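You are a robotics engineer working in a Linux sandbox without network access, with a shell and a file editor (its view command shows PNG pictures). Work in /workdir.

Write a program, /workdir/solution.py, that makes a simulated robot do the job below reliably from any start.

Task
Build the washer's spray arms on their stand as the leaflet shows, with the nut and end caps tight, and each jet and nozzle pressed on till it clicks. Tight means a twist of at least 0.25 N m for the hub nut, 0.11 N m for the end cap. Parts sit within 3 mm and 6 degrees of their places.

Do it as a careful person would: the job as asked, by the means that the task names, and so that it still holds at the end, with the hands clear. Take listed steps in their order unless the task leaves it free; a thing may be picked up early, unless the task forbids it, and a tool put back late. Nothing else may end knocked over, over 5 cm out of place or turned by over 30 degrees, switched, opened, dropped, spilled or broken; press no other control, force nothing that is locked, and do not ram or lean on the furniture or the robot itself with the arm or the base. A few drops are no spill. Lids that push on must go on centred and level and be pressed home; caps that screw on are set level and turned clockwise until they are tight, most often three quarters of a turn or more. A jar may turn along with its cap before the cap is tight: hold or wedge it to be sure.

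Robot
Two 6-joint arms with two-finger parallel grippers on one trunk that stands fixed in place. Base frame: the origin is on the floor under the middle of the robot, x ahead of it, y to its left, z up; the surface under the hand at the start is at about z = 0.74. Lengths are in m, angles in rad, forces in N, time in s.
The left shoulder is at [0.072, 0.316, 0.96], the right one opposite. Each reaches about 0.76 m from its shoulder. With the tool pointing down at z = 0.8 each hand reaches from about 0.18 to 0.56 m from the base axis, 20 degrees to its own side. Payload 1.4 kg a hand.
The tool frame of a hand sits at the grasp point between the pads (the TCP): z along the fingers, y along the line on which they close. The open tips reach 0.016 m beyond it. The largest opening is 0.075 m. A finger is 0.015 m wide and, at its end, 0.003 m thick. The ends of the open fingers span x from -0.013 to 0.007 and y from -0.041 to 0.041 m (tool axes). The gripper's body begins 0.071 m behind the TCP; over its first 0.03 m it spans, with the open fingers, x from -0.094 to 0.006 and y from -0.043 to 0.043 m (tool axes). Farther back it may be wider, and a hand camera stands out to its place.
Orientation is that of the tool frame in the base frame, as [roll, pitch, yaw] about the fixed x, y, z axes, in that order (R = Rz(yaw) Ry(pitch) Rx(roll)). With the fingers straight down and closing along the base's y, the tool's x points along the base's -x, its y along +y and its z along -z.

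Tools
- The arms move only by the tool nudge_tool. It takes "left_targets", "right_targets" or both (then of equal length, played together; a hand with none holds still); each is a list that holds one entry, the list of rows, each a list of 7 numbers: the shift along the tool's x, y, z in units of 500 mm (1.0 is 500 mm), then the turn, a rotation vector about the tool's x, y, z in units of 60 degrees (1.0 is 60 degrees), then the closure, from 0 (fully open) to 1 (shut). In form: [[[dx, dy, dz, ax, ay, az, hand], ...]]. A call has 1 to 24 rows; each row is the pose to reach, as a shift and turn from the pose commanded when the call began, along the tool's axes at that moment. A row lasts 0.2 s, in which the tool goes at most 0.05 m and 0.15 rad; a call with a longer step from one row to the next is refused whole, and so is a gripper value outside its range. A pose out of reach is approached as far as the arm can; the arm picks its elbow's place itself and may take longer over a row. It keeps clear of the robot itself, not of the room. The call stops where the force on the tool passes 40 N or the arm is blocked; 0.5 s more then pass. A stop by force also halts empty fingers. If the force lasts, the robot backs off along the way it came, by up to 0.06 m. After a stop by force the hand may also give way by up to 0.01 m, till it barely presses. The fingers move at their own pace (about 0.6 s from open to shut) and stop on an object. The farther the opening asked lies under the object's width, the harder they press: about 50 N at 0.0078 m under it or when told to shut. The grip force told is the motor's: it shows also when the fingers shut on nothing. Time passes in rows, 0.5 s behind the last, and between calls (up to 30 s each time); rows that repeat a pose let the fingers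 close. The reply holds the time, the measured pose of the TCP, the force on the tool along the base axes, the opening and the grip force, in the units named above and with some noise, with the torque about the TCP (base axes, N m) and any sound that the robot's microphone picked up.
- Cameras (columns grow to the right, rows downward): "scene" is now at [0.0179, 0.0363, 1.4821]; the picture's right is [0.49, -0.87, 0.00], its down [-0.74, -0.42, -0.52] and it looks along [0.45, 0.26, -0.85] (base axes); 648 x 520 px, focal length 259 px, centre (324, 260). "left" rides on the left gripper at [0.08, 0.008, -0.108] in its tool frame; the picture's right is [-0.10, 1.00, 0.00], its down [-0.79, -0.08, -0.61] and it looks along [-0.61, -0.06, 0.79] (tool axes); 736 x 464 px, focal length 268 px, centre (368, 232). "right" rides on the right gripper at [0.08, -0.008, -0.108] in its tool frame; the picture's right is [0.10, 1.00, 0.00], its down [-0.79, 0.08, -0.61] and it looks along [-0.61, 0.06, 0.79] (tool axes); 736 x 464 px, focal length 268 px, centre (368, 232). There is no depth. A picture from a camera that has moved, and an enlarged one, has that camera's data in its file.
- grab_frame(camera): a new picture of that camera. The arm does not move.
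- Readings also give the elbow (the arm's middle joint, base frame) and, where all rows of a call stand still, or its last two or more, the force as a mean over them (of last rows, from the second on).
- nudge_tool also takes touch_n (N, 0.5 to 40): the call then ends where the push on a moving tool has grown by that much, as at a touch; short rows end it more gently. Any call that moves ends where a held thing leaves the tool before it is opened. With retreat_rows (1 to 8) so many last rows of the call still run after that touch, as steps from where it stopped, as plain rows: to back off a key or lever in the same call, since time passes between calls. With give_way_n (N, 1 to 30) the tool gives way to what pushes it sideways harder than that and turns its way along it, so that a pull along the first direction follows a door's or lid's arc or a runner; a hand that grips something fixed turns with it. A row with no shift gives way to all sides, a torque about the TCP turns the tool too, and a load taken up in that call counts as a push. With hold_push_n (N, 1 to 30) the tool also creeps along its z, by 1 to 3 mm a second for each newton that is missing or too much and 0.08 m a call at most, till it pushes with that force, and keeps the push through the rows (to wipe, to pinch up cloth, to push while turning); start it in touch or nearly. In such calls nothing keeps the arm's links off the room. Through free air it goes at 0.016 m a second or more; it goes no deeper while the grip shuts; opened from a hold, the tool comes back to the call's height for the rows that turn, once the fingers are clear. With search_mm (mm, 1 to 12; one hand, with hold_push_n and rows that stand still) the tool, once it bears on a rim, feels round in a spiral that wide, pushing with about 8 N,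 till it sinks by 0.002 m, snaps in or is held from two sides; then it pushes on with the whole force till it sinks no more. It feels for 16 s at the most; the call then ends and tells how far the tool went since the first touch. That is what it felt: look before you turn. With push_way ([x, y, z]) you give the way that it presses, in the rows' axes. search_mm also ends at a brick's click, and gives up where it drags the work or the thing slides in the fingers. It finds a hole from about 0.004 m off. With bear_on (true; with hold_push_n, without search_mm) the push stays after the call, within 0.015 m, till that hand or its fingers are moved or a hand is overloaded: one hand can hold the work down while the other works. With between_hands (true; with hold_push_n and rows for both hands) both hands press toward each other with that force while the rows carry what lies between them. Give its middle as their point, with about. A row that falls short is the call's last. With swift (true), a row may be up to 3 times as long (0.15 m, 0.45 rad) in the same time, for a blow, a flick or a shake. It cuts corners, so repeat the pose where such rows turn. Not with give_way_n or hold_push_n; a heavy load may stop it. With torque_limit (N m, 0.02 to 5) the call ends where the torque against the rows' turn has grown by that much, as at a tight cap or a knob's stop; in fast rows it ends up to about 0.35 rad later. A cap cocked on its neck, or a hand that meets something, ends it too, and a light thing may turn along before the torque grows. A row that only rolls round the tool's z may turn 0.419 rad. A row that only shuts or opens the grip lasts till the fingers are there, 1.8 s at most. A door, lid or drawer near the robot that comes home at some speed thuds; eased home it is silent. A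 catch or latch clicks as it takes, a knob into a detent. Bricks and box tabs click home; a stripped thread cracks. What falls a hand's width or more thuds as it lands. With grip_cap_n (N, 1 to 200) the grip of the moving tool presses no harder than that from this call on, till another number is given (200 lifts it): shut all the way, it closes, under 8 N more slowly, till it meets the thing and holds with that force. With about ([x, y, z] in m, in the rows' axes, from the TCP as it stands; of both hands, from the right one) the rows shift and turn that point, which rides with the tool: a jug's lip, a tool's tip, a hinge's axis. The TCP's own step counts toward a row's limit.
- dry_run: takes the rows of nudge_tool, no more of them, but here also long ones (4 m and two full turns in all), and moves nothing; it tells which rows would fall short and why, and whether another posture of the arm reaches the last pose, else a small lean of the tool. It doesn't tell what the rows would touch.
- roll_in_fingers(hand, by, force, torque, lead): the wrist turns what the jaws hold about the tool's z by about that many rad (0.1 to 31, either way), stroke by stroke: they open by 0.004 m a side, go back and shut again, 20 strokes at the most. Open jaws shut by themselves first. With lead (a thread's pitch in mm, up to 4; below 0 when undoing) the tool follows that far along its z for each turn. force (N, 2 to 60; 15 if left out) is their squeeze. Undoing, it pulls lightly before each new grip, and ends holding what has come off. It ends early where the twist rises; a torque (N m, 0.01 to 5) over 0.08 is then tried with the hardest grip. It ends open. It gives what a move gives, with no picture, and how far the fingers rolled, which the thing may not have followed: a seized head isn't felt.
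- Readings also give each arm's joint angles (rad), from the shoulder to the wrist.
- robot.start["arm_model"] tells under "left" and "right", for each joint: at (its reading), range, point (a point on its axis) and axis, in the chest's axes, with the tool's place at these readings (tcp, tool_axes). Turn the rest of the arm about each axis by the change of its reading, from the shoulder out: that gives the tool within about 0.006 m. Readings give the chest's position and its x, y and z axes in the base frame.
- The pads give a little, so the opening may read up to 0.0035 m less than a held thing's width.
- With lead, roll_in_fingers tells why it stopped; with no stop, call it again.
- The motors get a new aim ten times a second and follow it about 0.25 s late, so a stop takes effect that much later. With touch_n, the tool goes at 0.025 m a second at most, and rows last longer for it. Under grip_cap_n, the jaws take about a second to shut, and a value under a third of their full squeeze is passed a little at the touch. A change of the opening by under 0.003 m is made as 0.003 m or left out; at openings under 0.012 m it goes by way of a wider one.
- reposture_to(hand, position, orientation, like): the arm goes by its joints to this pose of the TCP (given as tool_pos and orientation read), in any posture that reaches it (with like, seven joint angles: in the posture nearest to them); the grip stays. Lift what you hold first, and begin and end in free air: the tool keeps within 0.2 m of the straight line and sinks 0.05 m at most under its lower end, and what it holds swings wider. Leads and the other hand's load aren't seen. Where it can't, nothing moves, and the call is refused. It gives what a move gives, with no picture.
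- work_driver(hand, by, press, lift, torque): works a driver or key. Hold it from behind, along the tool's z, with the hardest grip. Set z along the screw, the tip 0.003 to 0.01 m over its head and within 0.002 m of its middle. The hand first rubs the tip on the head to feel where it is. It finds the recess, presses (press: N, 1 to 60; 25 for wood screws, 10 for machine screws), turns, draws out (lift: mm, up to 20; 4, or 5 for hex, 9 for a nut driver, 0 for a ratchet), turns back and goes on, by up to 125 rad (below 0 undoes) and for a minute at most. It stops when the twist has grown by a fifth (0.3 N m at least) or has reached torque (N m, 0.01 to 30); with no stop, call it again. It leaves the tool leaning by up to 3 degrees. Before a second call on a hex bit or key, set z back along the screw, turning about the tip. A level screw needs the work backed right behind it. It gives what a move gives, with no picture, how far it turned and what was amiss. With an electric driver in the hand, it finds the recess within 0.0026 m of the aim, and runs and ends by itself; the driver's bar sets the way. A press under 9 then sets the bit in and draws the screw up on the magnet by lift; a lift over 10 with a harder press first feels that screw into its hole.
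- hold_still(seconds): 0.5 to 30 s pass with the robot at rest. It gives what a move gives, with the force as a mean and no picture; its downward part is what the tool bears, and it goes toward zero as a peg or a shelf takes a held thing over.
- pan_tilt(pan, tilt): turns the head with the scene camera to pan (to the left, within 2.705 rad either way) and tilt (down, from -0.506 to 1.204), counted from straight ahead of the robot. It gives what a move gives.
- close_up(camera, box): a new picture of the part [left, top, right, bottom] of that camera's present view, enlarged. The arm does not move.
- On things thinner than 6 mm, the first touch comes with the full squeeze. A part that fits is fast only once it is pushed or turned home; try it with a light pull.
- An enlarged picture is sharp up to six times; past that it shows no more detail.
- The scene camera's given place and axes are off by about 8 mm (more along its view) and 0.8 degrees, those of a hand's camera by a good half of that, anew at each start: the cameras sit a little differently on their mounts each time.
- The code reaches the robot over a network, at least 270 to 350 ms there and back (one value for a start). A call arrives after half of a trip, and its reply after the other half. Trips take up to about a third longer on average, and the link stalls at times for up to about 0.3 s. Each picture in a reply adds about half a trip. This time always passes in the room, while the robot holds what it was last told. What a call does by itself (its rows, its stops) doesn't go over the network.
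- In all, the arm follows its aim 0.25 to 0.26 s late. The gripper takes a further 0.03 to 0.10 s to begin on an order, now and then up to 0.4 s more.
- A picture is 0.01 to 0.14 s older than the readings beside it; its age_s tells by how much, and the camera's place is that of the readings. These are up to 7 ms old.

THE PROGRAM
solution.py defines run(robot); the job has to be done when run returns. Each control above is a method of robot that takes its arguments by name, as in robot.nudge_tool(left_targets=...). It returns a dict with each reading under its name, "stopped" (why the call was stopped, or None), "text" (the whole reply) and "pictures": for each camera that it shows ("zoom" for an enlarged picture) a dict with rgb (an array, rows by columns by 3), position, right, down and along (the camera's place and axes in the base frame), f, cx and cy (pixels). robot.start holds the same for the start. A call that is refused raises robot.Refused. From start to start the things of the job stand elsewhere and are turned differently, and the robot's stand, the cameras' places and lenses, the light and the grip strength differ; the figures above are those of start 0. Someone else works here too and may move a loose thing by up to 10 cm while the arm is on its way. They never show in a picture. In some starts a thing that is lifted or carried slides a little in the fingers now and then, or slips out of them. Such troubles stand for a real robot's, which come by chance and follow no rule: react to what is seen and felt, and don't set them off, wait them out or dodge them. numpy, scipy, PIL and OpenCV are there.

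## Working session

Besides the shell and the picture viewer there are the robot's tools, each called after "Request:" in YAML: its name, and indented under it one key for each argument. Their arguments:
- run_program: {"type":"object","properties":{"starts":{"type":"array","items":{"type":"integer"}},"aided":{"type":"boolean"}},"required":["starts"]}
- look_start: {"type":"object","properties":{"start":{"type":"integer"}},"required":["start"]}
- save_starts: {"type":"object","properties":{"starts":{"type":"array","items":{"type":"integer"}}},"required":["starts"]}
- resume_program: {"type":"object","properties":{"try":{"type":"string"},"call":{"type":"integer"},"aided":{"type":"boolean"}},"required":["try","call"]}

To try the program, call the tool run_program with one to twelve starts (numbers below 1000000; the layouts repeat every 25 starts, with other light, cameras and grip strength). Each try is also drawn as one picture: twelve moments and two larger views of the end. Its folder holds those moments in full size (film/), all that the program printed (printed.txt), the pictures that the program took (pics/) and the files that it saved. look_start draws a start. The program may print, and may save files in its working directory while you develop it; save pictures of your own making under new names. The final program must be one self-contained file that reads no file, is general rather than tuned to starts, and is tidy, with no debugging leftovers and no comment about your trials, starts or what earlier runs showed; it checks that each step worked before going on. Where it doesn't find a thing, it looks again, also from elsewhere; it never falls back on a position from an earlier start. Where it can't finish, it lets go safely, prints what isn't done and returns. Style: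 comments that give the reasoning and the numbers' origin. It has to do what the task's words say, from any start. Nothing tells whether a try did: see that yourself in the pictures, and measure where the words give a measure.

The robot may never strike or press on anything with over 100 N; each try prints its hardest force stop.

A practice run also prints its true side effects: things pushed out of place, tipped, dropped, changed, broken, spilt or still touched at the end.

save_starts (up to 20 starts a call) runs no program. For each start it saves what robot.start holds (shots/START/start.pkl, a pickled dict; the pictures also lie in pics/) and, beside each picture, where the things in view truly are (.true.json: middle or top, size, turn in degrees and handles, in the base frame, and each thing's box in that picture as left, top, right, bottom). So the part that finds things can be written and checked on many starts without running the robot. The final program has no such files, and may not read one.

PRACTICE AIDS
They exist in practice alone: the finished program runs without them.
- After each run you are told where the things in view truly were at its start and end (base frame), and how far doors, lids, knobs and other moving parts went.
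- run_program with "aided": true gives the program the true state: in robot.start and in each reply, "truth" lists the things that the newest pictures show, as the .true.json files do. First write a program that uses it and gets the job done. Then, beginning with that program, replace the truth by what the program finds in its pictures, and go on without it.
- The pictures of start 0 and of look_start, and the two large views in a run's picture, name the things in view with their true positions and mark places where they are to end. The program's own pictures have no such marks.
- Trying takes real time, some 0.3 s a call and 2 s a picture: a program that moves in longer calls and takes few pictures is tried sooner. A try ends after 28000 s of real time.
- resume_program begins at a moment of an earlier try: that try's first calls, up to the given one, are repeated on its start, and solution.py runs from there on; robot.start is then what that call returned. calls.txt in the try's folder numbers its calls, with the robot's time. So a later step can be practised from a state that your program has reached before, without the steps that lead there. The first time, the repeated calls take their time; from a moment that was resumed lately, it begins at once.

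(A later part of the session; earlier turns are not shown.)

```bash
cd /workdir/src; cat i_hands.py j_mount.py
```

```text
from h_bench import *
# ---------------------------------------------------------------- taking and laying down

HOVER = 0.055
PARK = np.array([1.2, -0.5, 1.3, 1.2, 0, 0])        # folded at the robot's side, out of the head's view


def fold(arm, relief):
    travel(arm, arm.true_pose(PARK * [arm.side, 1, 1, 1, 1, 1], 0), relief, rest=0)
    arm.parked = True


def park(arm, bench):
    if not arm.parked:
        fold(arm, bench.relief())


def wake(arm, bench):
    """Only one arm is over the table at a time."""
    park(arm.other, bench)
    if arm.parked:
        arm.restate()       # a stop of the other arm resets this one's command, too
        arm.parked = False


def go(arm, goal, bench, rest=3):
    wake(arm, bench)
    travel(arm, goal, bench.relief(), rest)


def span_of(kind, reach):
    return min(2 * (kind.radius + reach) + kind.height, 0.4)


def refit_surroundings(view, bench, part):
    """The fingers pass within millimetres of boards and neighbours, so those are measured in the
    same picture as the part."""
    for i, T in enumerate(bench.boards):
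        if np.all(np.abs(apply(inv(T), part.middle)[:2]) < (0.175 + 0.05, 0.11 + 0.05)):
            prior = stiffness(np.eye(3), [0.004, 0.004, 0.002], [0.002, 0.002, 0.01])
            behind = view.behind(view.hiders + [(p.kind.shape, p.T) for p in bench.loose()])
            seen, share, _ = refine([behind], BOARD, T, T, prior, np.array([8, 6, 4, 2.5, 1.5]) * MM, DARK, 1500)
            say('      board', i, round(share, 2), mmdeg(diff(seen, T)))  #DBG
            if share > 0.6:
                bench.boards[i] = level(seen)
    for other in bench.loose():
        if other is not part and other.kind.round and norm(other.middle - part.middle) < 0.04 + other.kind.radius + part.kind.width / 2:
            rating, T = locate(view, other.kind, other.middle, flat(lowest(other.kind, other.T)), 0.008, [other.T[:3, :3]])
            if rating > other.kind.convincing:
                other.T = shift(other.T, (middle(other.kind, T) - other.middle) * [1, 1, 0])


def inspect(arms, bench, part):
    """Finds how a part lies, from close by; if need be from a second side."""
    kind, relief = part.kind, bench.relief()
    arm = min(arms, key=lambda arm: norm(part.middle - shoulder(arm.side)))
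    places = viewpoints(arm, part.middle + kind.height / 2 * UP, relief, 0.19 if kind.round else 0.24)
    others = [P for P in places if angle_between(P[:3, 0], places[0][:3, 0]) > 0.7]
    for place, reach in zip(places[:1] + others[:1], (0.016, 0.03)):
        go(arm, place, bench)
        view = arm.look(part.middle, max(0.13, span_of(kind, reach + 0.005)), bench.assembly())
        refit_surroundings(view, bench, part)
        ground = bench.ground(kind)
        rating, T = locate(view, kind, part.middle, ground, reach, attitudes(kind, part.T[:3, :3]))
        say('   inspect', kind.name, round(rating, 2), mmdeg(middle(kind, T) - part.middle), T[:3, 2], 'ground', round(lowest(kind, T), 4))  #DBG
        show(view, [(kind.shape, T)] + [(BOARD + r + p, B) for r, p, B in zip(RESTS, PEGS, bench.boards)], 'inspect %s %.2f' % (kind.name, rating), count=kind.edge_count * 3); keep(view, 'inspect', kind=kind, pose=T)  #DBG
        if rating > kind.convincing + kind.lookalike / 2:
            part.T = squared(kind, T, ground)
            return
    bench.letdowns.append((kind, part.middle))
    raise Trouble('the %s is not where it was' % kind.name)


def fit_grip(view, kind, T, expected):
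    """The pose of a part in the fingers at T, its rating and the share of its edges that are met.
    The pads centre and square it, but it may lie anywhere along them, and may swivel. An outline
    alone may pass a swivel off as a change of distance, so a poor fit is tried from other starts."""
    X = middle(kind, expected)
    search = Search(view.patch(X, min(kind.radius, 0.12) + 0.022, np.clip(kind.radius / 28, 0.3 * MM, MM)), kind.tint)
    prior, fits = stiffness(T[:3, :3], [0.004, 0.002, 0.004], [0.03, 0.1, 0.03]), []
    for swivel, farther in itertools.product((0, -1, 1, -2, 2, -3, 3), (0, -0.003, 0.003)):
        guess = pose(rotm(swivel * (10 if kind.round else 2) * DEG * T[:3, 1]), X) @ shift(expected, -X)
        start = search.best(kind.shape, shift(guess, farther * unit(X - view.eye)), 0.008)[1]
        seen, share, _ = refine([view], kind.shape, start, guess, prior, np.array([2, 1.3, 0.8, 0.5, 0.35]) * MM,
                                kind.tint, 2 * kind.edge_count)
        rating = search.map(kind.shape, seen, 0, kind.edge_count)[0, 0]
        fits.append((share + rating - 0.02 * abs(swivel) - 5 * abs(farther), seen, rating, share))
        if share > (0.88 if kind.round else 0.65):
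            break
    return max(fits, key=lambda fit: fit[0])[1:]


def see_grip(arm):
    """Measures how the part sits between the fingers."""
    part, T = arm.held, arm.T
    kind, expected = part.kind, T @ part.grip
    view = arm.look(middle(kind, expected), span_of(kind, 0.012))
    seen, rating, share = fit_grip(view, kind, T, expected)
    say('   grip', kind.name, round(rating, 2), round(share, 2), 'change', mmdeg(diff(inv(T) @ seen, part.grip)), 'middle', mmdeg(middle(kind, inv(T) @ seen)), 'width', arm.width)  #DBG
    show(view, [(kind.shape, seen)], 'grip %s %.2f' % (kind.name, rating), count=kind.edge_count * 3); keep(view, 'grip', kind=kind, pose=seen, tool=T, width=arm.width)  #DBG
    if arm.width < kind.width - 0.005 or rating < kind.convincing - 0.15 and share < 0.5:
        raise Trouble('the %s is no longer in the fingers' % kind.name)
    part.grip = inv(T) @ seen


def approach(arm, bench, part, goal):
    """Hovers over the part for a last look. Gives the goal, moved along with the part."""
    kind = part.kind
    go(arm, raised(arm, goal, HOVER), bench)
    view = arm.look(part.middle, span_of(kind, 0.022), bench.assembly())
    rating, T = locate(view, kind, part.middle, flat(lowest(kind, part.T)), 0.018, [part.T[:3, :3]])
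    say('   hover', kind.name, round(rating, 2), mmdeg(diff(T, part.T)))  #DBG
    show(view, [(kind.shape, T)], 'hover %s %.2f' % (kind.name, rating), count=kind.edge_count * 3); keep(view, 'hover', kind=kind, pose=T)  #DBG
    if rating < kind.convincing - 0.1:
        raise Trouble('the %s has been moved' % kind.name)
    # The size in the picture tells the height only to 2 mm, and a grip too high is worse than one too low.
    X = middle(kind, T)
    T = shift(T, view.on_level(view.project(X), min(X[2], (X[2] + part.middle[2]) / 2)) - X)
    goal = shift(goal, middle(kind, T) - part.middle) if kind.round else T @ inv(part.T) @ goal
    part.T = T
    return within_reach(arm, goal, 0.003)


def pick(arm, bench, part, stance, slack=0.002):
    """Takes the part; the fingers may stay `slack` wider than it is."""
    kind, (goal, roomy) = part.kind, stance
    arm.jaws(opening(kind, roomy))
    goal = approach(arm, bench, part, goal)
    arm.line(raised(arm, goal, 0.03), raised(arm, goal, 0.006))
    arm.poise(goal, TIP, 1.3 * MM, kind.round and abs(part.T[2, 2]) > 0.9, -0.002)
    high = arm.dip(goal, TIP)
    grip = inv(arm.T) @ part.T
    if high < 0.007:
        arm.jaws(0)
    say('   shut', arm.width, arm.reply[arm.hand + '_finger_force'], mmdeg(diff(arm.T, goal)))  #DBG
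    if high >= 0.007 or not -0.004 < arm.width - kind.width < slack:
        arm.jaws(opening(kind, roomy))
        arm.line(raised(arm, arm.T, HOVER))
        bench.letdowns.append((kind, part.middle))
        raise Trouble('the fingers missed the %s' % kind.name)
    part.grip, part.perched, arm.held = shift(grip, [0, -middle(kind, grip)[1], 0]), False, part
    arm.line(raised(arm, arm.T, 0.04), rest=3)


def let_go(arm, roomy, rise=0.04):
    part = arm.held
    part.T = arm.T @ part.grip
    arm.jaws(max(opening(part.kind, roomy), min(arm.width + 0.01, OPEN)))
    arm.held = part.grip = None
    arm.line(raised(arm, arm.T, rise), rest=1)


def lay(arm, goal, X, roomy):
    """Lets the held part down on the table at X, with the hand turned as in `goal`."""
    part = arm.held
    # Aiming 1.5 mm too low costs under a newton, and spares the part a fall.
    down = resting(part.kind, (goal @ part.grip)[:3, :3], X, flat(TABLE - 1.5 * MM))
    goal = within_reach(arm, down @ inv(part.grip), 0.02)
    arm.line(raised(arm, goal, 0.02), raised(arm, goal, 0.008))
    arm.dip(goal, TIP)
    say('   put', mmdeg(diff(arm.T, goal)))  #DBG
    let_go(arm, roomy)


def put(arm, bench, stance, T):
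    part, (goal, roomy) = arm.held, stance
    go(arm, raised(arm, goal, 0.04), bench)
    see_grip(arm)
    lay(arm, goal, middle(part.kind, T), roomy)
    part.T = resting(part.kind, T[:3, :3], part.middle, flat(TABLE))


def set_down(arm, bench):
    """Lays the held part on a free spot, leaning as it does now."""
    part = arm.held
    part.T = arm.T @ part.grip
    poses = places_for(bench, part, [rz(a) @ part.T[:3, :3] for a in np.arange(0, 360, 20) * DEG])
    goals = np.reshape(poses, (-1, 4, 4)) @ inv(part.grip)
    cost = effort(arm, shift(goals, 0.004 * UP), bench.relief(), arm.width, opening(part.kind, True))
    cost += 3 * norm(goals[:, :3, 3] - arm.T[:3, 3])
    if not np.isfinite(cost).any():
        raise Trouble('found no place to lay the %s down' % part.kind.name)
    best = cost.argmin()
    go(arm, raised(arm, goals[best], 0.04), bench)
    lay(arm, goals[best], middle(part.kind, poses[best]), True)


def hand_poses(arm, X, rolls):
    """Poses with the fingertips at X, from all the sides and slants that may come into question."""
    heading, tilt, roll = (a.ravel() for a in np.meshgrid(np.arange(-90, 91, 7.5), np.arange(-10, 73, 2), rolls))
    R = pointing(heading_of(X - shoulder(arm.side)) + heading * DEG, tilt * DEG) @ rz(roll * DEG)
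    return pose(R, X - R @ TIP)


def snatch(arms, bench, part):
    """Takes a part by any grip that holds, such as end to end, and lays it down nearer.
    Gives whether there was such a grip."""
    kind, relief, options = part.kind, bench.relief(part), []
    diagonal = np.hypot(kind.width, kind.height)
    for arm, depth in itertools.product(arms, (6, 3)):
        # Fingertips that end at the middle would squirt the part out.
        P = hand_poses(arm, part.middle + 2 * MM * UP, [0]) @ pose(p=[0, 0, depth * MM])
        askew = np.sin(2 * angle_between(P[:, :3, 1], part.T[:3, 2])) ** 2
        cost = effort(arm, P, relief, kind.width, opening(kind, True)) + askew + np.abs(P[:, 2, 0]) - depth / 2
        options.append((cost.min(), arm, P[cost.argmin()]))
    cost, arm, goal = min(options, key=lambda option: option[0])
    if np.isfinite(cost):
        pick(arm, bench, part, (goal, True), diagonal + 0.002 - kind.width)
        set_down(arm, bench)
    return np.isfinite(cost)


def rake(arms, bench, part):
    """Draws a part some centimetres nearer, or away from its neighbours, with the shut fingers
    on the far edge of its top. On its side the hand reaches 3 cm farther than it can grip."""
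    kind, relief, options = part.kind, bench.relief(part), []
    rim = apply(part.T, kind.points)
    for arm, angle in itertools.product(arms, np.arange(-180, 180, 22.5) * DEG):
        way = rz(angle) @ unit((shoulder(arm.side) - part.middle) * [1, 1, 0])
        path = part.middle + np.arange(1, 11)[:, None] * 0.005 * way
        clear = relief.height(path[:, None] + circle(kind.width / 2 / MM, 0, n=8), 0).max(1) < rim[:, 2].min() + 0.003
        length = 0.005 * np.argmin(np.r_[clear & bench.on_table(path, 0.05), False])
        X = np.r_[(part.middle - way * kind.width * 0.6)[:2], rim[:, 2].max()]
        P = hand_poses(arm, X, [-90, 0, 90])
        P = shift(P, (X[2] - apply(P, finger_points(0, 0)[0])[..., 2].min(1))[:, None] * UP)
        cost = sum(effort(arm, shift(P, d - 0.004 * UP), relief, 0, 0, upright=False) for d in (0, length * way))
        cost += 2 * P[:, :3, 2] @ way + 2 * angle ** 2 + 100 * (0.05 - length)
        if length > 0.015:
            options.append((cost.min(), arm, P[cost.argmin()], length * way))
    cost, arm, goal, stroke = min(options, key=lambda option: option[0], default=(np.inf, None, None, None))
    if not np.isfinite(cost):
        raise Trouble('no hand can get at the %s' % kind.name)
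    say('   rake', round(cost, 1), arm.hand, mmdeg(stroke), 'tilt', round(angle_between(goal[:3, 2], -UP) / DEG), goal[:3, 0])  #DBG
    arm.jaws(0)
    goal = approach(arm, bench, part, goal)
    arm.line(raised(arm, goal, 0.025), raised(arm, goal, 0.006))
    arm.settle(goal, TIP, 2 * MM)
    arm.line(shift(goal, -0.004 * UP), shift(goal, stroke - 0.005 * UP), step=0.005)
    say('   raked', mmdeg(diff(arm.T, goal)))  #DBG
    arm.line(raised(arm, arm.T, 0.04))
    part.T = shift(part.T, 0.7 * stroke)


def drag_stand(arm, bench, grip, way):
    """Slides the stand along the table by its post."""
    arm.jaws(0.05)
    go(arm, raised(arm, bench.stand.T @ grip, 0.1), bench)
    T = see_stand(arm, bench)
    goal = T @ grip
    arm.line(raised(arm, goal, 0.06), goal)
    arm.settle(goal, TIP, 2 * MM)
    arm.jaws(0)
    say('   post', arm.width, mmdeg(diff(arm.T, goal)))  #DBG
    if arm.width > 0.012:
        grip = inv(T) @ arm.T
        # The first steps only bend the soft joints, till they pull with the 20 N that it takes.
        path = steps(T, shift(way[-1], (T[2, 3] - TABLE) * UP), 0.02, 0.07)
        for P in path[:1] + path + path[-1:]:
            arm.strain(P @ grip)
            say('   dragged', mmdeg(diff(arm.T, P @ grip)), arm.reply[arm.hand + '_force'], arm.width)  #DBG
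        arm.relax()
        bench.stand.T = level(arm.T @ inv(grip))
    arm.jaws(0.05)
    arm.line(raised(arm, arm.T, 0.1), rest=3)
    bench.stand.T = level(see_stand(arm, bench))


def see_stand(arm, bench):
    view = arm.look(bench.stand.T[:3, 3] + 0.03 * UP, 0.26, bench.assembly(bench.stand))
    seen = sight_stand(view, bench.stand.T, 0.025, 31 * DEG)
    show(view, [(STAND.shape, seen[0] if seen else bench.stand.T)], 'stand', count=1500)  #DBG
    if not seen:
        raise Trouble('the stand is not where it was')
    return seen[0]
from i_hands import *
# ---------------------------------------------------------------- seats seen from close by

def see_seat(arm, bench, seat, before=None):
    """The pose of what carries the seat (the stand or an arm), as this arm sees it from where it
    is now, and a close-up. The longest thing in view tells the distance, the close-up the rest."""
    guide = seat.on or next((s for s in bench.seats[3::-2] if s.part and s is not seat), None)
    carried = inv(bench.place_of(guide)) @ bench.place_of(seat.on)
    expected = bench.place_of(seat.on) if before is None else before
    held = [(arm.held.kind.shape, arm.T @ arm.held.grip)] if arm.held else []
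    tip = (expected @ seat.T)[:3, 3] + seat.depth * UP
    wide = arm.look(tip, 0.22)
    close = arm.look((tip + arm.T[:3, 3]) / 2, 0.05 + 2 * min(seat.kind.radius, 0.03))
    fingers = wide.hiders

    def hide_all_but(thing, carrier):
        wide.hiders = close.hiders = fingers + held + bench.assembly(thing, around=(seat, carrier))

    thing = guide.part if guide else bench.stand
    hide_all_but(thing, expected)
    shape, T = thing.kind.shape, expected @ inv(carried)
    search = Search(wide.patch(tip, 0.15, 0.8 * MM))
    swings, reach = ((-4, -2, 0, 2, 4), 0.014) if before is None else ((-1.5, 0, 1.5), 0.006)
    rating = lambda t: t[0]
    tries = [max((search.best(shape, moved(T, np.r_[wide.T[:3, 2] * d * MM, UP * a * DEG]), reach, 900) for a in swings), key=rating)
             for d in (0, -3, 3, -6, 6, -10, 10)]
    tries[before is not None:] = sorted(tries[before is not None:], key=rating, reverse=True)
    prior = stiffness(np.eye(3), 0.004, [0.012, 0.012, 0.03])
    fits = []
    for _, start in tries:
        hide_all_but(thing, start @ carried)
        T = refine([wide], shape, start, start, prior, np.array([3, 2, 1.5]) * MM, None, 1200)[0]
        fits.append(refine([wide, close], shape, T, start, prior, np.array([1.5, 1, 0.7, 0.5]) * MM, None, 1200))
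        if fits[-1][1] > 0.75:
            break
    T, share, H = max(fits, key=lambda fit: fit[1])
    carrier = T @ carried
    say('   guide', [round(t[0], 2) for t in tries], [round(f[1], 2) for f in fits], mmdeg(diff(carrier @ seat.T, expected @ seat.T)), 'sd', mmdeg(np.sqrt(np.diag(np.linalg.inv(H)))))  #DBG
    if share < 0.45:
        for v in (wide, close): show(v, [(shape, T)], 'badseat', count=2000)  #DBG
        raise Trouble('the stand is not where it was')
    if guide and seat.on is None and not bench.seats[5].part:
        # An arm has half a millimetre and two degrees of play on the post.
        first = carrier  #DBG
        hide_all_but(bench.stand, carrier)
        prior = stiffness(np.eye(3), 0.0004, [0.001, 0.001, 0.03])
        carrier, share, H = refine([wide, close], STAND.shape, carrier, carrier, prior, np.array([3, 2, 1.2, 0.7]) * MM, None, 1200)
        say('   post', round(share, 2), mmdeg(diff(carrier @ seat.T, first @ seat.T)))  #DBG
    for v in (wide, close): show(v, [(shape, T), ((seat.on.kind if seat.on else STAND).shape, carrier)] + held, 'seat %.2f' % share, count=2000); keep(v, 'seat%d' % (v is close), kind=seat.kind, pose=carrier, tool=arm.T, width=arm.width, seat=seat.T, held=arm.held and arm.held.kind, grip=arm.held and arm.held.grip)  #DBG
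    bench.note(guide, T)
    close.hiders = fingers
    return carrier, close


def see_mounted(arm, bench, seat, carrier=None, convincing=0.3):
    """The pose of the seat's part as this arm sees it, and how far that is from the seat."""
    kind = seat.kind
    carrier, close = see_seat(arm, bench, seat, carrier)
    close.hiders = close.hiders + bench.assembly(seat.part, around=(seat, carrier))
    home = carrier @ seat.T
    grain = np.clip(kind.radius / 28, 0.3 * MM, MM)
    search = Search(close.patch(middle(kind, home), min(kind.radius, 0.12) + 0.025, grain), kind.tint)
    heights = np.arange(-3, 14) * MM
    ratings = [search.map(kind.shape, shift(home, z * UP), 1, kind.edge_count).max() for z in heights]
    start = shift(home, heights[np.argmax(ratings)] * UP)
    prior = stiffness(np.eye(3), [0.001, 0.001, 0.004], 0.03)
    T, share, _ = refine([close], kind.shape, start, start, prior, np.array([1.5, 1, 0.7, 0.5]) * MM, kind.tint, 2 * kind.edge_count)
    rating = search.map(kind.shape, T, 0, kind.edge_count)[0, 0]
    off = diff(inv(carrier) @ T, seat.T)
    say('   mounted', kind.name, round(rating, 2), round(share, 2), mmdeg(off), np.round(ratings, 2))  #DBG
    show(close, [(kind.shape, T)], 'mounted %s %.2f' % (kind.name, rating), count=kind.edge_count * 3); keep(close, 'mounted', kind=kind, pose=T, carrier=carrier, seat=seat.T)  #DBG
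    return (T, off) if rating > convincing else (None, None)


# ---------------------------------------------------------------- mounting

def tool_on(seat, carrier, part, near):
    """The tool's pose, as like `near` as can be, that has the part on its seat."""
    T, now = carrier @ seat.T, (near @ part.grip)[:3, :3]
    if part.kind.round:
        axis = np.cross(now[:, 2], T[:3, 2])
        R = rotm(unit(axis) * angle_between(now[:, 2], T[:3, 2])) @ now
    else:
        R = T[:3, :3] @ rz(np.pi * (now[:, 0] @ T[:3, 0] < 0))
    return pose(R, T[:3, 3]) @ inv(part.grip)


def line_up(arm, bench, seat, near, aside):
    """Brings the part to just over its seat's tip. Gives the tool's pose for the seated part."""
    part = arm.held
    go(arm, raised(arm, tool_on(seat, bench.place_of(seat.on), part, near), seat.hover), bench)
    carrier = see_seat(arm, bench, seat)[0]
    see_grip(arm)
    goal = tool_on(seat, carrier, part, near)
    arm.line(shift(goal, (seat.tall + 0.014) * UP), shift(goal, (seat.depth + 0.008) * UP))
    arm.poise(shift(goal, seat.depth * UP), part.grip[:3, 3], 2 * MM, part.kind.round)
    carrier = see_seat(arm, bench, seat, carrier)[0]
    goal = shift(tool_on(seat, carrier, part, near), aside)
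    arm.poise(shift(goal, (seat.depth - MM) * UP), part.grip[:3, 3], 0.7 * MM, part.kind.round)
    return goal, carrier


def lower(arm, seat, goal):
    """Lets the part down over the tip. Gives whether it went on, rather than on top or beside."""
    point = arm.held.grip[:3, 3]
    off = lambda: apply(arm.T, point) - apply(goal, point)
    arm.dip(shift(goal, max(seat.depth - 0.01, 0) * UP), point)
    say('   entered', mmdeg(off()), arm.reply[arm.hand + '_force'], arm.width)  #DBG
    if seat.catch:
        return off()[2] < (seat.depth + seat.catch) / 2 + 0.3 * MM and norm(off()[:2]) < 3.5 * MM
    if off()[2] > seat.depth - 0.005:
        return False
    arm.line(goal, step=0.008)
    arm.dip(goal, point)
    say('   lowered', mmdeg(off()), arm.reply[arm.hand + '_force'], arm.width)  #DBG
    return off()[2] < 0.008 and norm(off()[:2]) < 5 * MM


def press(arm):
    """Pushes the held plug home, no harder than it takes (5 to about 25 N)."""
    clicks = arm.clicks
    for newtons in (5, 9, 13, 17, 21, 26, 31):
        if arm.clicks == clicks:
            arm.bear(newtons, arm.held.grip[:3, 3])
            say('      bear', newtons, mmdeg((arm.T @ arm.held.grip)[:3, 3]), arm.reply[arm.hand + '_force'], arm.width)  #DBG


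def mount(arm, bench, seat, stance, dice):
    """Sets the held part on its seat, and presses it till it clicks if it is a plug. Gives the
    pose in which the seat's carrier was seen."""
    part, (near, roomy) = arm.held, stance
    for attempt in range(3):
        # A second try is aimed a little aside, lest the same small error of sight spoil it too.
        goal, carrier = line_up(arm, bench, seat, near, attempt * dice.normal(0, 0.4 * MM, 3) * [1, 1, 0])
        clicks = arm.clicks
        done = lower(arm, seat, goal)
        if part.kind in (JET, NOZZLE):
            if done and arm.clicks == clicks:
                press(arm)
            done = arm.clicks > clicks
        if arm.width < part.kind.width - 0.005:
            raise Trouble('the %s is no longer in the fingers' % part.kind.name)
        arm.relax()
        if done:
            part.seat, seat.part, seat.turned = seat, part, 0.
            let_go(arm, roomy)
            return carrier
        say('   NOT ON', attempt); show(arm.look(apply(arm.T, TIP), 0.08), [], 'noton')  #DBG
        arm.line(shift(goal, (seat.depth + 0.012) * UP))
    raise Trouble('the %s does not go on' % part.kind.name)


def check(arm, bench, seat, carrier, slack):
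    """Gives the pose of the seat's part and how much too high it sits. If that is more than
    `slack`, or it is not on its seat, it counts as loose again."""
    part = seat.part
    T, off = see_mounted(arm, bench, seat, carrier)
    if T is None or off[2] > slack or norm(off[:2]) > 0.003:
        part.seat = seat.part = None
        if T is not None:
            part.T, part.perched = T, True
        raise Trouble('the %s does not sit right' % part.kind.name)
    return T, off[2]


# ---------------------------------------------------------------- screwing

def turning_stance(arm, X, kind, relief):
    """The longest range through which the hand can roll while it points straight down at X,
    and its pose in the middle of that range."""
    spins = np.arange(-180, 180, 5) * DEG
    P = pose(pointing(heading_of(X - shoulder(arm.side)) + spins), X + TIP)
    free = np.isfinite(effort(arm, P, relief, kind.width, opening(kind, True)))
    runs = [list(run) for ok, run in itertools.groupby(range(len(P)), free.__getitem__) if ok]
    run = max(runs, key=len, default=[0])
    return (len(run) - 1) * 5 * DEG, P[run[len(run) // 2]]


def screwed(T, angle, pitch):
    """The pose turned clockwise about the upright through it, and down the thread."""
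    return pose(rz(-angle) @ T[:3, :3], T[:3, 3] - angle / (2 * np.pi) * pitch * UP)


def stroke(arm, kind, goal, angle, pitch, **stop):
    """Takes the part anew, half the angle back from the pose `goal`, and turns it through that
    angle. Gives how far it went, and whether it went all the way."""
    def arc(T, a, b, pitch):
        return [arm.angles(screwed(T, x, pitch)) for x in np.linspace(a, b, int(abs(b - a) / 0.14) + 2)[1:]]

    start = screwed(goal, -angle / 2, 0)
    arm.follow(arc(goal, -diff(arm.T, goal)[5], -angle / 2, 0))
    arm.dip(start, TIP, 1)
    arm.settle(start, TIP, 1.5 * MM, True)
    arm.jaws(0)
    if not -0.004 < arm.width - kind.width < 0.002:
        raise Trouble('the fingers missed the %s' % kind.name)
    start = arm.T
    free = arm.follow(arc(start, 0, angle, pitch), 1, **stop)
    went = angle / 2 - diff(arm.T, screwed(start, angle / 2, 0))[5]
    say('      stroke', round(went / DEG), free, mmdeg(arm.T[:3, 3] - goal[:3, 3]), arm.reply[arm.hand + '_force'], arm.reply[arm.hand + '_torque'], arm.width)  #DBG
    arm.jaws(opening(kind, True))
    return went, free


def tighten(arms, bench, seat):
    """Screws the nut or a cap on in strokes of half a turn, until two strokes in a row end at
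    a twist well above the one that counts as tight. The turns tell whether it is home then."""
    kind = seat.kind
    pitch, twist, bite = (1.6 * MM, 0.4, 8 * MM) if kind is NUT else (2 * MM, 0.25, 5 * MM)
    X, relief = apply(bench.place_of(seat), [0, 0, seat.catch + bite]), bench.relief(seat.part)
    room, goal, arm = max(((*turning_stance(arm, X, kind, relief), arm) for arm in arms), key=lambda t: t[0])
    angle, stops = min(room - 0.15, 3.1), 0
    say('   tighten', arm.hand, round(room / DEG))  #DBG
    if angle < 0.5:
        raise Trouble('no hand can turn the %s' % kind.name)
    arm.jaws(opening(kind, True))
    go(arm, raised(arm, goal, 0.045), bench)
    T, high = check(arm, bench, seat, None, seat.depth + 0.004)
    goal = shift(goal, apply(T, [0, 0, bite]) - X)
    sunk = lambda: seat.turned / (2 * np.pi) * pitch
    home = shift(goal, min(sunk() - seat.catch, 0) * UP)
    now = lambda: shift(home, max(seat.catch - sunk(), 0) * UP)
    arm.line(shift(goal, 0.02 * UP), shift(goal, 0.002 * UP))
    while stops < 2:
        if sunk() > seat.catch + 0.008:
            seat.turned = 0.
            raise Trouble('the %s does not get tight' % kind.name)
        went, free = stroke(arm, kind, now(), angle, pitch, torque_limit=twist)
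        seat.turned += went
        stops = 0 if free else stops + 1 if went < 0.6 else 1
    # Tight long before the thread's end, it is cocked: then it is undone, to be started anew.
    cocked = sunk() < 0.8 * seat.catch and high > 0.003
    say('   tight', round(seat.turned / 2 / np.pi, 2), 'turns')  #DBG
    while cocked and seat.turned > 0:
        seat.turned += stroke(arm, kind, now(), -angle, pitch)[0]
    arm.line(raised(arm, arm.T, 0.04), rest=1)
    if cocked:
        seat.turned = 0.
        raise Trouble('the %s stuck before it was home' % kind.name)
```

```bash
cd /workdir/src; cat g_find.py h_bench.py l_job.py
```

```text
from f_cal import *
# ---------------------------------------------------------------- parts seen from close by

class Part:
    """A part at the pose T; `grip` is its pose in the tool while held, `seat` where it was mounted.
    It is `perched` if it stays on top of its seat and has to be taken off again."""

    def __init__(self, kind, T):
        self.kind, self.T, self.grip, self.seat, self.perched = kind, T, None, None, False

    @property
    def middle(self):
        return middle(self.kind, self.T)


def middle(kind, T):
    return apply(T, [0, 0, kind.height / 2])


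def flat(z):
    """A level ground. Grounds are functions that give the height under each point."""
    return lambda X: z


def resting(kind, R, X, ground):
    """The pose with the axes R that has its middle over X and lies on the ground. The ground is
    taken a little inside the part's rim, lest a wall beside it count."""
    T = pose(R, X - R[:, 2] * kind.height / 2)
    P = apply(T, kind.feet)
    return shift(T, (ground(X + (0.7 if kind.round else 1) * (P - X)) - P[:, 2]).max() * UP)


def attitudes(kind, R):
    """The ways that a part may have come to rest: on an end, on its side, or leaning on an edge."""
    if not kind.round:
        return [rz(heading_of(R[:, 0]) + yaw * DEG) @ rx(roll * DEG) for yaw in (-4, -2, 0, 2, 4) for roll in range(-44, 45, 22)]
    leans = ((0, 1), (22, 8), (65, 8), (90, 24), (115, 8), (158, 8), (180, 1))
    leans = leans[:2 if kind.height < 0.01 else 4] if kind.reversible else leans
    return [rz(2 * np.pi * k / n) @ ry(lean * DEG) for lean, n in leans for k in range(n)]


def leaning(T):
    """How far a part is from lying square on an end or on its side."""
    return abs((angle_between(T[:3, 2], UP) + np.pi / 4) % (np.pi / 2) - np.pi / 4)


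def lowest(kind, T):
    return apply(T, kind.points)[:, 2].min()


def squared(kind, T, ground):
    """Takes the picture's error out of the pose of a part that lies square."""
    if leaning(T) > (6 if kind.round else 2) * DEG:
        return shift(T, max(0, TABLE - lowest(kind, T)) * UP)
    lean = angle_between(T[:3, 2], UP)
    back = rotm(unit(np.cross(UP, T[:3, 2])) * (np.round(lean / (np.pi / 2)) * np.pi / 2 - lean))
    square = resting(kind, back @ T[:3, :3], middle(kind, T), ground)
    return square if abs(square[2, 3] - T[2, 3]) < 0.007 else T


def locate(view, kind, X, ground, reach, turns):
    """The rating and the pose of a part that rests within `reach` of X, turned in one of these ways."""
    grain = max(np.clip(kind.radius / 28, 0.35 * MM, MM), 0.6 * (X - view.eye) @ view.T[:3, 2] / view.f)
    search = Search(view.patch(X, kind.radius + kind.height / 2 + reach, grain), kind.tint, least=0.5 if kind.round else 0.25)
    view = view.behind(search.patch.hiders)

    def grounded(T):
        for _ in range(2):
            centre = middle(kind, T)
            height = middle(kind, resting(kind, T[:3, :3], centre, ground))[2]
            T = shift(T, view.on_level(view.project(centre), height) - centre)
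        return T

    def polished(T):
        # The readings leave the height of the ground uncertain by 3 mm.
        prior = stiffness(np.eye(3), [0.02, 0.02, 0.003], 0.15 if len(turns) > 1 else 0.03)
        T = refine([view], kind.shape, T, T, prior, grain * np.array([5, 3, 2, 1.2]), kind.tint, kind.edge_count)[0]
        return search.map(kind.shape, T, 0, kind.edge_count)[0, 0], T

    # Most parts lie square, so a leaning pose has to fit a little better to be believed.
    worth = lambda fit: fit[0] - 0.05 * (kind.round and leaning(fit[1]) > 8 * DEG)
    tries = sorted((search.best(kind.shape, resting(kind, R, X, ground), reach) for R in turns), key=worth)
    found = [polished(grounded(T)) for _, T in tries[-5:]]
    T = max(found, key=worth)[1]
    if len(turns) > 1:
        # The ways tried lie far apart, so the best one is varied once more.
        nudges = [rotm(9 * DEG * T[:3, :3] @ rz(a)[0]) for a in np.arange(6) * np.pi / 3] if kind.round else [
            rotm(a * DEG * T[:3, 0]) for a in (-10, 10)]
        found += [polished(pose(R, middle(kind, T)) @ shift(T, -middle(kind, T))) for R in nudges]
    say('      locate', kind.name, [(round(float(f[0]), 2), round(angle_between(f[1][:3, 2], UP) / DEG)) for f in found])  #DBG
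    return max(found, key=worth)
from g_find import *
# ---------------------------------------------------------------- the bench as a whole

STUD_TOP = 0.123


class Seat:
    """Where a part belongs: at (x, z) on the stand or on an arm, going on over a tip at `entry`.
    It stays `catch` too high until it is screwed or pressed."""

    def __init__(self, kind, on, x, z, entry, catch=0., yaw=0):
        self.kind, self.on, self.part = kind, on, None
        self.T, self.depth, self.catch = pose(rz(yaw * DEG), np.array([x, 0, z]) * MM), (entry - z) * MM, catch * MM
        self.turned = 0.        # how far its part has been screwed on
        # The part has to pass the stud's top on its way, and hovers so that the camera sees both.
        self.tall = STUD_TOP - z * MM if on is None else self.depth
        self.hover = self.tall + (0.018 if self.tall > self.depth + MM else 0.03)


def leaflet():
    """The seats in the leaflet's order."""
    column = [Seat(RING, None, 0, 40, 101), Seat(WASH_ARM, None, 0, 49, 101), Seat(SPACER, None, 0, 69, 101),
              Seat(RINSE_ARM, None, 0, 88, 101, yaw=90), Seat(WASHER, None, 0, 102, 123), Seat(NUT, None, 0, 105.5, 123, 10)]
    return (column + [Seat(CAP, column[1], x, 20, 30, 6) for x in NECK_X]
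            + [Seat(JET, column[1], x, 20, 28, 5.3) for x in JET_X]
            + [Seat(NOZZLE, column[3], x, 14, 22, 5.3) for x in NOZZLE_X])


def level(T):
    return pose(rz(heading_of(T[:3, 0])), [*T[:2, 3], TABLE])


class Bench:
    """What is known of the table: the stand, the boards and their frame, the parts and their seats."""

    def __init__(self, stand, frame, boards):
        self.stand, self.frame, self.boards = Part(STAND, stand), frame, boards
        self.parts, self.seats = [], leaflet()
        self.reserved, self.letdowns = [], []       # room to keep free; parts that were not where they seemed
        self.fixtures = [TRUNK, (LEAFLET, frame)]
        self.fixed = Relief(np.full(CELLS, TABLE, np.float32), self.fixtures).heights

    def on_table(self, X, border):
        """The table reaches 0.66 m to each side of the boards' middle, and over 0.4 m along them."""
        return np.all(np.abs(apply(inv(self.frame), X)[..., :2]) < np.array([0.42, 0.66]) - border, -1)

    def loose(self, kind=None):
        return [p for p in self.parts if p.seat is None and p.grip is None and kind in (None, p.kind)]

    def missing(self):
        """The kinds of the parts whose place is not known."""
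        kinds = [seat.kind for seat in self.seats]
        for part in self.parts:
            kinds.remove(part.kind)
        return kinds

    def let_down(self, kind, X):
        """How often a part of this kind was not to be had at X."""
        return sum(k is kind and norm(X - at) < 0.015 for k, at in self.letdowns)

    def room_for(self, part):
        return all(norm(part.middle - other.middle) > 0.8 * min(part.kind.radius, other.kind.radius) for other in self.loose())

    def place_of(self, seat, stand=None):
        """A seat's pose in the base frame; for None, the stand's."""
        if seat is None:
            return self.stand.T if stand is None else stand
        return self.place_of(seat.on, stand) @ seat.T

    def note(self, seat, T):
        """Notes where a mounted arm was seen, which has some play on the post, or else the stand."""
        if seat is None:
            self.stand.T = level(T)
        else:
            self.stand.T = level(pose(self.stand.T[:3, :3], T[:3, 3]))
            seat.T = pose(rz(heading_of(T[:3, 0]) - heading_of(self.stand.T[:3, 0])), seat.T[:3, 3])

    def assembly(self, *but, around=None):
        """The stand and what is on it; `around` gives a seat and the pose in which its carrier was seen."""
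        stand = self.stand.T if around is None else around[1] @ inv(self.place_of(around[0].on, np.eye(4)))
        mounted = [(s.kind.shape, self.place_of(s, stand)) for s in self.seats if s.part and s.part not in but]
        return mounted + ([] if self.stand in but else [(STAND.shape, stand)])

    def relief(self, *but, more=()):
        boards = [(BOARD + rests + pegs, T) for rests, pegs, T in zip(RESTS, PEGS, self.boards)]
        parts = [(p.kind.shape, p.T) for p in self.loose() if p not in but]
        return Relief(self.fixed, boards + self.assembly(*but) + parts + list(more))

    def ground(self, kind):
        """What a part of this kind may lie on. Only the arms and the washer have rests."""
        rested = kind is WASHER or not kind.round
        things = [(BOARD + rests * rested, T) for rests, T in zip(RESTS, self.boards)] + [(STAND.shape[:1], self.stand.T)]
        relief = Relief(np.full(CELLS, TABLE, np.float32), things)
        return lambda X: relief.height(X, None if kind.round else 1)


# ---------------------------------------------------------------- planning a part's way

MOVE = 3.       # each pick and put costs as much as this much awkwardness


def free_spots(bench, part, count, apart):
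    """Places on the bare table that leave the hand room. Two in three are easy to reach for one
    hand, the others for both."""
    relief = bench.relief(part, more=bench.reserved)
    x, y = (a.ravel() for a in np.meshgrid(np.arange(0.06, 0.62, 0.02), np.arange(-0.8, 0.9, 0.02)))
    X = np.c_[x, y, np.full(len(x), TABLE)]
    around = lambda r: relief.height(X[:, None] + circle(r / MM, 0, n=12), 3).max(1) - TABLE
    reach = np.array([norm((X - shoulder(side))[:, :2]) for side in SIDES.values()])
    cost = 20 * around(0.05) + 8 * around(0.1) + 2 * norm(X - part.middle)
    cost[(np.maximum(around(0), around(min(part.kind.radius, 0.03))) > MM) | ~bench.on_table(X, 0.1)] = np.inf
    spots = []
    while len(spots) < count and np.isfinite(cost.min()):
        needed = reach.max(0) if len(spots) % 3 == 2 else reach.min(0)
        spots.append(X[np.argmin(cost + ((needed - 0.36) / 0.1) ** 2)])
        cost[norm(X - spots[-1]) < apart] = np.inf
    return spots


def places_for(bench, part, turns):
    """Poses in which the part could be laid on the table, turned in one of these ways."""
    kind, relief = part.kind, bench.relief(part, more=bench.reserved)
    spots = free_spots(bench, part, *((6, 0.09) if kind.round else (45, 0.05)))
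    poses = [resting(kind, R, X, flat(TABLE)) for X in spots for R in turns]
    return [T for T in poses if relief.height(apply(T, kind.skin), 2).max() < TABLE + MM
            and bench.on_table(apply(T, kind.skin), 0.02).all()]


def lay_downs(bench, part):
    """Poses in which the part could be laid down on its way."""
    turns = [np.eye(3)]
    if not part.kind.round:
        turns = [rz(a) for a in np.arange(8) * np.pi / 8]
    elif part.T[2, 2] < 0.97:
        turns += [rx(np.pi)] + [rz(a) @ ry(np.pi / 2) for a in np.arange(8) * np.pi / 4]
    return places_for(bench, part, turns)


def mounting_stances(arm, bench, seat, relief, whim):
    """As `stances`, for a part on its seat. The hand camera has to see the seat past the part."""
    T = bench.place_of(seat)
    tip = T[:3, 3] + seat.depth * UP

    def extra(arm, P):
        # The seat may turn out to be 10 mm farther off than it seems now.
        high = shift(P, seat.hover * UP + 0.01 * unit((T[:3, 3] - shoulder(arm.side)) * [1, 1, 0]))
        eyes = apply(high, [arm.lens[:3, 3]])[:, 0]
        cost = 4. * ~in_sight(relief, eyes, tip) + (whim(arm, P) if whim else 0)
        return np.where(leeway(arm.side, arm.roughly(high)) > 0.08, cost, np.inf)

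    cost, P, roomy = stances(arm, seat.kind, T, relief, extra)
    cost += ((TILTS - 5 * DEG) / (20 * DEG)) ** 2
    allowed = (TILTS > -16 * DEG) & (TILTS < 41 * DEG)
    return np.where(allowed, cost, np.inf), P, roomy


def next_move(arms, bench, part, seat, whim=None):
    """The first leg of the cheapest way of the part to its seat, or, without one, to any free
    spot. Gives the arm, its stance for the pick and the put, and the pose to lay the part down
    in (None for the seat itself), or None if there is no way. `whim` adds to the cost of each
    pose, to vary a second try."""
    kind, relief = part.kind, bench.relief(part)
    picks = [stances(arm, kind, part.T, relief, whim) for arm in arms]

    def best(picks, puts, slants):
        """A part may be let go slanting by a few steps of tilt; it falls on its face then."""
        options = []
        for arm, pick, put in zip(arms, picks, puts):
            for slant in slants:
                total = pick[0] + np.roll(put[0], -slant) + 0.3 * slant ** 2 + MOVE
                i = total.argmin()
                j = (i + slant) % len(TILTS)
                options.append((total[i], arm, (pick[1][i], pick[2][i]), (put[1][j], put[2][j])))
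        return min(options, key=lambda option: option[0])

    mounts = seat and [mounting_stances(arm, bench, seat, relief, whim) for arm in arms]
    options = [best(picks, mounts, (0,)) + (None,)] if seat else []
    if (not options or options[0][0] > 2 * MOVE + 3) and any(np.isfinite(pick[0]).any() for pick in picks):
        poses = lay_downs(bench, part)
        stops = [[stances(arm, kind, T, relief) for arm in arms] for T in poses]
        slants = range(-3, 4) if kind.round else range(-2, 3)
        rest = np.array([best(stop, mounts, (0,))[0] if seat else MOVE * (1 - T[2, 2]) for stop, T in zip(stops, poses)])
        if seat and len(poses) and part.T[2, 2] < 0.97:
            table = np.array([[stance[0] for stance in stop] for stop in stops])
            eased = np.min([np.roll(table, -s, 2) + 0.3 * s ** 2 for s in slants], 0)
            legs = (table[:, None] + eased[None]).min((2, 3)) + MOVE
            for _ in range(3):
                rest = np.minimum(rest, (legs + rest).min(1))
        for stop, T, left in zip(stops, poses, rest):
            leg = best(picks, stop, slants)
            options.append((leg[0] + left,) + leg[1:] + (T,))
    choice = min(options, key=lambda option: option[0], default=(np.inf,))
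    if not np.isfinite(choice[0]):
        return None
    say('   plan', kind.name, round(choice[0], 1), choice[1].hand, 'tilts', [round(angle_between(s[0][:3, 2], -UP) / DEG) for s in choice[2:4]], 'roomy', choice[2][1], choice[3][1], 'to', None if choice[4] is None else (choice[4][:3, 3], choice[4][:3, 2]))  #DBG
    return choice[1:]


def blocker(arms, bench, part):
    """A neighbour that keeps the hands from a part and can itself be taken, or None."""
    for other in sorted(bench.loose(), key=lambda other: norm(other.middle - part.middle)):
        if other is not part and norm(other.middle - part.middle) < 0.17 + other.kind.radius:
            relief = bench.relief(part, other)
            freed = any(np.isfinite(stances(arm, part.kind, part.T, relief)[0]).any() for arm in arms)
            if freed and next_move(arms, bench, other, None):
                return other


def shoulder_distance(X):
    return np.min([norm((X - shoulder(side))[..., :2]) for side in SIDES.values()], 0)


def handy(bench):
    """Whether a hand can point straight down at the nut and at each cap."""
    return all(shoulder_distance(bench.place_of(s)[:3, 3]) < 0.44 for s in bench.seats if s.kind in (NUT, CAP))


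def plan_stand(arms, bench):
    """The nut and the caps need a hand that points straight down, which it does only within
    0.44 m of its shoulder. Gives the arm, its grip on the post, and the stand's poses on the
    way to a place where all seats are that near."""
    start, plate = bench.stand.T, oblong(100, 70, 0, 15)
    plate = np.vstack([plate, (plate + np.roll(plate, 1, 0)) / 2])
    x, y, yaw = (a.ravel() for a in np.meshgrid(np.arange(0.24, 0.5, 0.01), np.arange(-0.2, 0.21, 0.02) + start[1, 3],
                                                np.arange(-40, 41, 5) * DEG))
    goals = pose(rz(yaw) @ start[:3, :3], np.c_[x, y, np.full(len(x), TABLE)])
    # The fingers can turn the stand only while it slides, by about 3 rad a metre.
    length = norm(goals[:, :3, 3] - start[:3, 3])
    cost = np.where(np.abs(yaw) < 3 * length, 2 * yaw ** 2 + 2 * length, np.inf)
    for seat in bench.seats[5:]:
        X = bench.place_of(seat, goals)[:, :3, 3]
        cost += ((shoulder_distance(X) - 0.3) / (0.14 if seat.kind in (NUT, CAP) else 0.2)) ** 6
        cost += (np.maximum(0, FRONT + 0.09 - X[:, 0]) / 0.03) ** 2
    ways = pose(rz(yaw[:, None] * SHARES) @ start[:3, :3],
                start[:3, 3] + (goals[:, None, :3, 3] - start[:3, 3]) * SHARES[:, None])
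    relief = bench.relief(*bench.loose(), bench.stand)
    cost[relief.height(apply(ways[:, 2:], plate), 2).max((1, 2)) > TABLE + MM] = np.inf
    for part in bench.loose():
        cost += (1. if part.kind.round else 4.) * in_the_way(part, ways)
    for way in ways[np.argsort(cost)[:min(200, np.isfinite(cost).sum())]]:
        options = []
        for arm, quarter, tilt in itertools.product(arms, range(4), np.arange(0, 50, 5) * DEG):
            grip = pose(rz(quarter * np.pi / 2)) @ grip_pose(STAND, tilt)
            options.append((effort(arm, way @ grip, relief, 0.018, 0.05).max() + tilt + quarter % 2, arm, grip))
        total, arm, grip = min(options, key=lambda option: option[0])
        if total < 5:
            return arm, grip, way
    raise Trouble('found no place for the stand within reach')


SHARES = np.linspace(0, 1, 9)


def in_the_way(part, ways):
    """Whether a part lies in the plate's path, or where the arms will hang over it."""
    X = apply(part.T, part.kind.skin if not part.kind.round else [[0, 0, 0]])
    size = part.kind.width / 2 if part.kind.round else 0
    local = np.abs(apply(inv(ways), X))[..., :2] - size
    within = lambda local, a, b: np.all(local < (a, b), -1).any(-1)
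    return within(local, 0.125, 0.095).any(-1) | within(local[..., -1, :, :], 0.2, 0.06) | within(local[..., -1, :, :], 0.05, 0.165)
from k_survey import *
# ---------------------------------------------------------------- the job

class Job:
    def __init__(self, robot):
        self.robot, self.bench, self.done = robot, None, 0
        self.arms = [Arm(robot, hand) for hand in SIDES]
        self.arms[0].other, self.arms[1].other = self.arms[::-1]
        self.head, self.dice, self.setbacks = Head(robot, self.arms), np.random.default_rng(0), 0

    def persist(self, step, *arguments, tries=7):
        """Takes a step; after a setback it frees the hands, looks again and starts the step anew."""
        for self.setbacks in range(tries):
            try:
                if self.setbacks:
                    self.recover()
                return step(*arguments)
            except (Trouble, self.robot.Refused) as trouble:
                print('Setback:', trouble)
                say('SETBACK', trouble, [(f.name, f.lineno) for f in traceback.extract_tb(trouble.__traceback__)][1:]); checkpoint(self, 'setback')  #DBG
        raise Trouble('too many setbacks')

    def free_hands(self):
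        for arm in self.arms:
            if not arm.parked:
                arm.restate()
                if arm.held and arm.width > arm.held.kind.width - 0.005:
                    set_down(arm, self.bench)
                if arm.held:
                    self.bench.parts.remove(arm.held)
                    arm.held = None
                if arm.closure > 0.97:
                    arm.jaws(arm.width + 0.016)

    def recover(self):
        self.free_hands()
        if self.bench:
            survey(self.head, self.bench, 0.03 * (self.setbacks - 1))

    def look_round(self):
        # Nothing on the table that the arms start over is taller than the stand's 0.125 m.
        for arm in self.arms:
            fold(arm, Relief(np.full(CELLS, TABLE + 0.125, np.float32), []))
        self.bench = first_look(self.head)

    def calibrate(self, arm):
        bench = self.bench
        arm.errors, arm.sightings = arm.USUAL.copy(), []
        wake(arm, bench)
        calibrate(arm, bench.stand.T, bench.relief(), self.dice)
        park(arm, bench)
        views = [self.head.view(), self.head.view(apply(bench.stand.T, oblong(200, 200, 0)))]
        if see_stand_from_afar(self.head, bench, views) > 0.008:
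            raise Trouble('the stand was moved while the %s arm took its bearings' % arm.hand)

    def whim(self, arm, poses):
        return self.dice.uniform(0, 1.5 * min(self.setbacks, 2), len(poses))

    def get_at(self, part):
        """Does something about a part that allows none of the usual grips."""
        arms, bench = self.arms, self.bench
        if part.kind.round and snatch(arms, bench, part):
            return
        other = blocker(arms, bench, part)
        say('   blocker', other and other.kind.name)  #DBG
        if other:
            self.fetch(other, None)
        else:
            rake(arms, bench, part)

    def fetch(self, part, seat):
        """Lays the part down and takes it anew as often as it needs to be turned over, handed
        over or drawn nearer. Gives the arm that holds it and its stance at the seat; without
        a seat, it leaves the part on a free spot."""
        arms, bench = self.arms, self.bench
        known = part.perched
        for _ in range(10):
            if not known:
                inspect(arms, bench, part)
            way, known = next_move(arms, bench, part, seat, self.whim), False
            try:
                if way is None:
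                    self.get_at(part)
                    continue
                arm, take, give, T = way
                pick(arm, bench, part, take)
            except OutOfReach:
                # The last look found it farther off; the way is planned anew from that look.
                known = True
                continue
            see_grip(arm)
            if T is None:
                return arm, give
            put(arm, bench, give, T)
            if seat is None:
                return
        raise Trouble('the %s does not come to lie right' % part.kind.name)

    def place_stand(self):
        """Slides the stand to where the hands can work on it, after clearing its way."""
        arms, bench = self.arms, self.bench
        search(arms, bench)
        for drags_left in (2, 1, 0):
            arm, grip, way = plan_stand(arms, bench) if drags_left and not handy(bench) else (None, None, bench.stand.T[None])
            bench.reserved = [(STAND.shape[:1], T) for T in way]
            bench.reserved += [(s.kind.shape, bench.place_of(s, way[-1])) for s in bench.seats if not s.kind.round]
            for part in bench.loose():
                if in_the_way(part, way):
                    self.fetch(part, None)
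            if arm is None:
                return
            drag_stand(arm, bench, grip, way)

    def look_at(self, seat):
        """A part that has slipped from the fingers may have fallen on to its seat."""
        arms, bench = self.arms, self.bench
        part = Part(seat.kind, bench.place_of(seat))
        arm = min(arms, key=lambda arm: norm(part.middle - shoulder(arm.side)))
        for place in viewpoints(arm, part.middle + seat.depth * UP, bench.relief(), 0.19)[:1]:
            go(arm, place, bench)
            part.T, off = see_mounted(arm, bench, seat, None, 0.6)
            if part.T is not None:
                bench.parts.append(part)
                part.perched = seat.kind in (JET, NOZZLE) or off[2] > seat.catch + 0.004
                if not part.perched:
                    part.seat, seat.part = seat, part

    def fill(self, seat):
        arms, bench, kind = self.arms, self.bench, seat.kind
        if seat.part is None and self.setbacks and kind in bench.missing():
            self.look_at(seat)
        if seat.part is None:
            if not bench.loose(kind):
                search(arms, bench)
            if not bench.loose(kind):
                raise Trouble('found no %s' % kind.name)
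            X = bench.place_of(seat)[:3, 3]
            part = min(bench.loose(kind), key=lambda p: norm(p.middle - X) - p.perched + self.dice.uniform(0, 0.3 * self.setbacks))
            arm, stance = self.fetch(part, seat)
            carrier = mount(arm, bench, seat, stance, self.dice)
            if not seat.catch:
                check(arm, bench, seat, carrier, 0.004 + 0.001 * self.setbacks)
        if kind in (NUT, CAP):
            tighten(arms, bench, seat)

    def work(self):
        for seat in self.bench.seats[self.done:]:
            say('---- seat', self.done, seat.kind.name)  #DBG
            self.persist(self.fill, seat)
            self.done += 1
            checkpoint(self, seat.kind.name)  #DBG

    def prepare(self):
        self.persist(self.look_round, tries=2)
        for arm in self.arms:
            self.persist(self.calibrate, arm, tries=3)
        checkpoint(self, 'calibrated')  #DBG
        self.persist(self.place_stand)
        checkpoint(self, 'placed')  #DBG

    def withdraw(self):
        self.free_hands()
        for arm in self.arms if self.bench else ():
            park(arm, self.bench)
```

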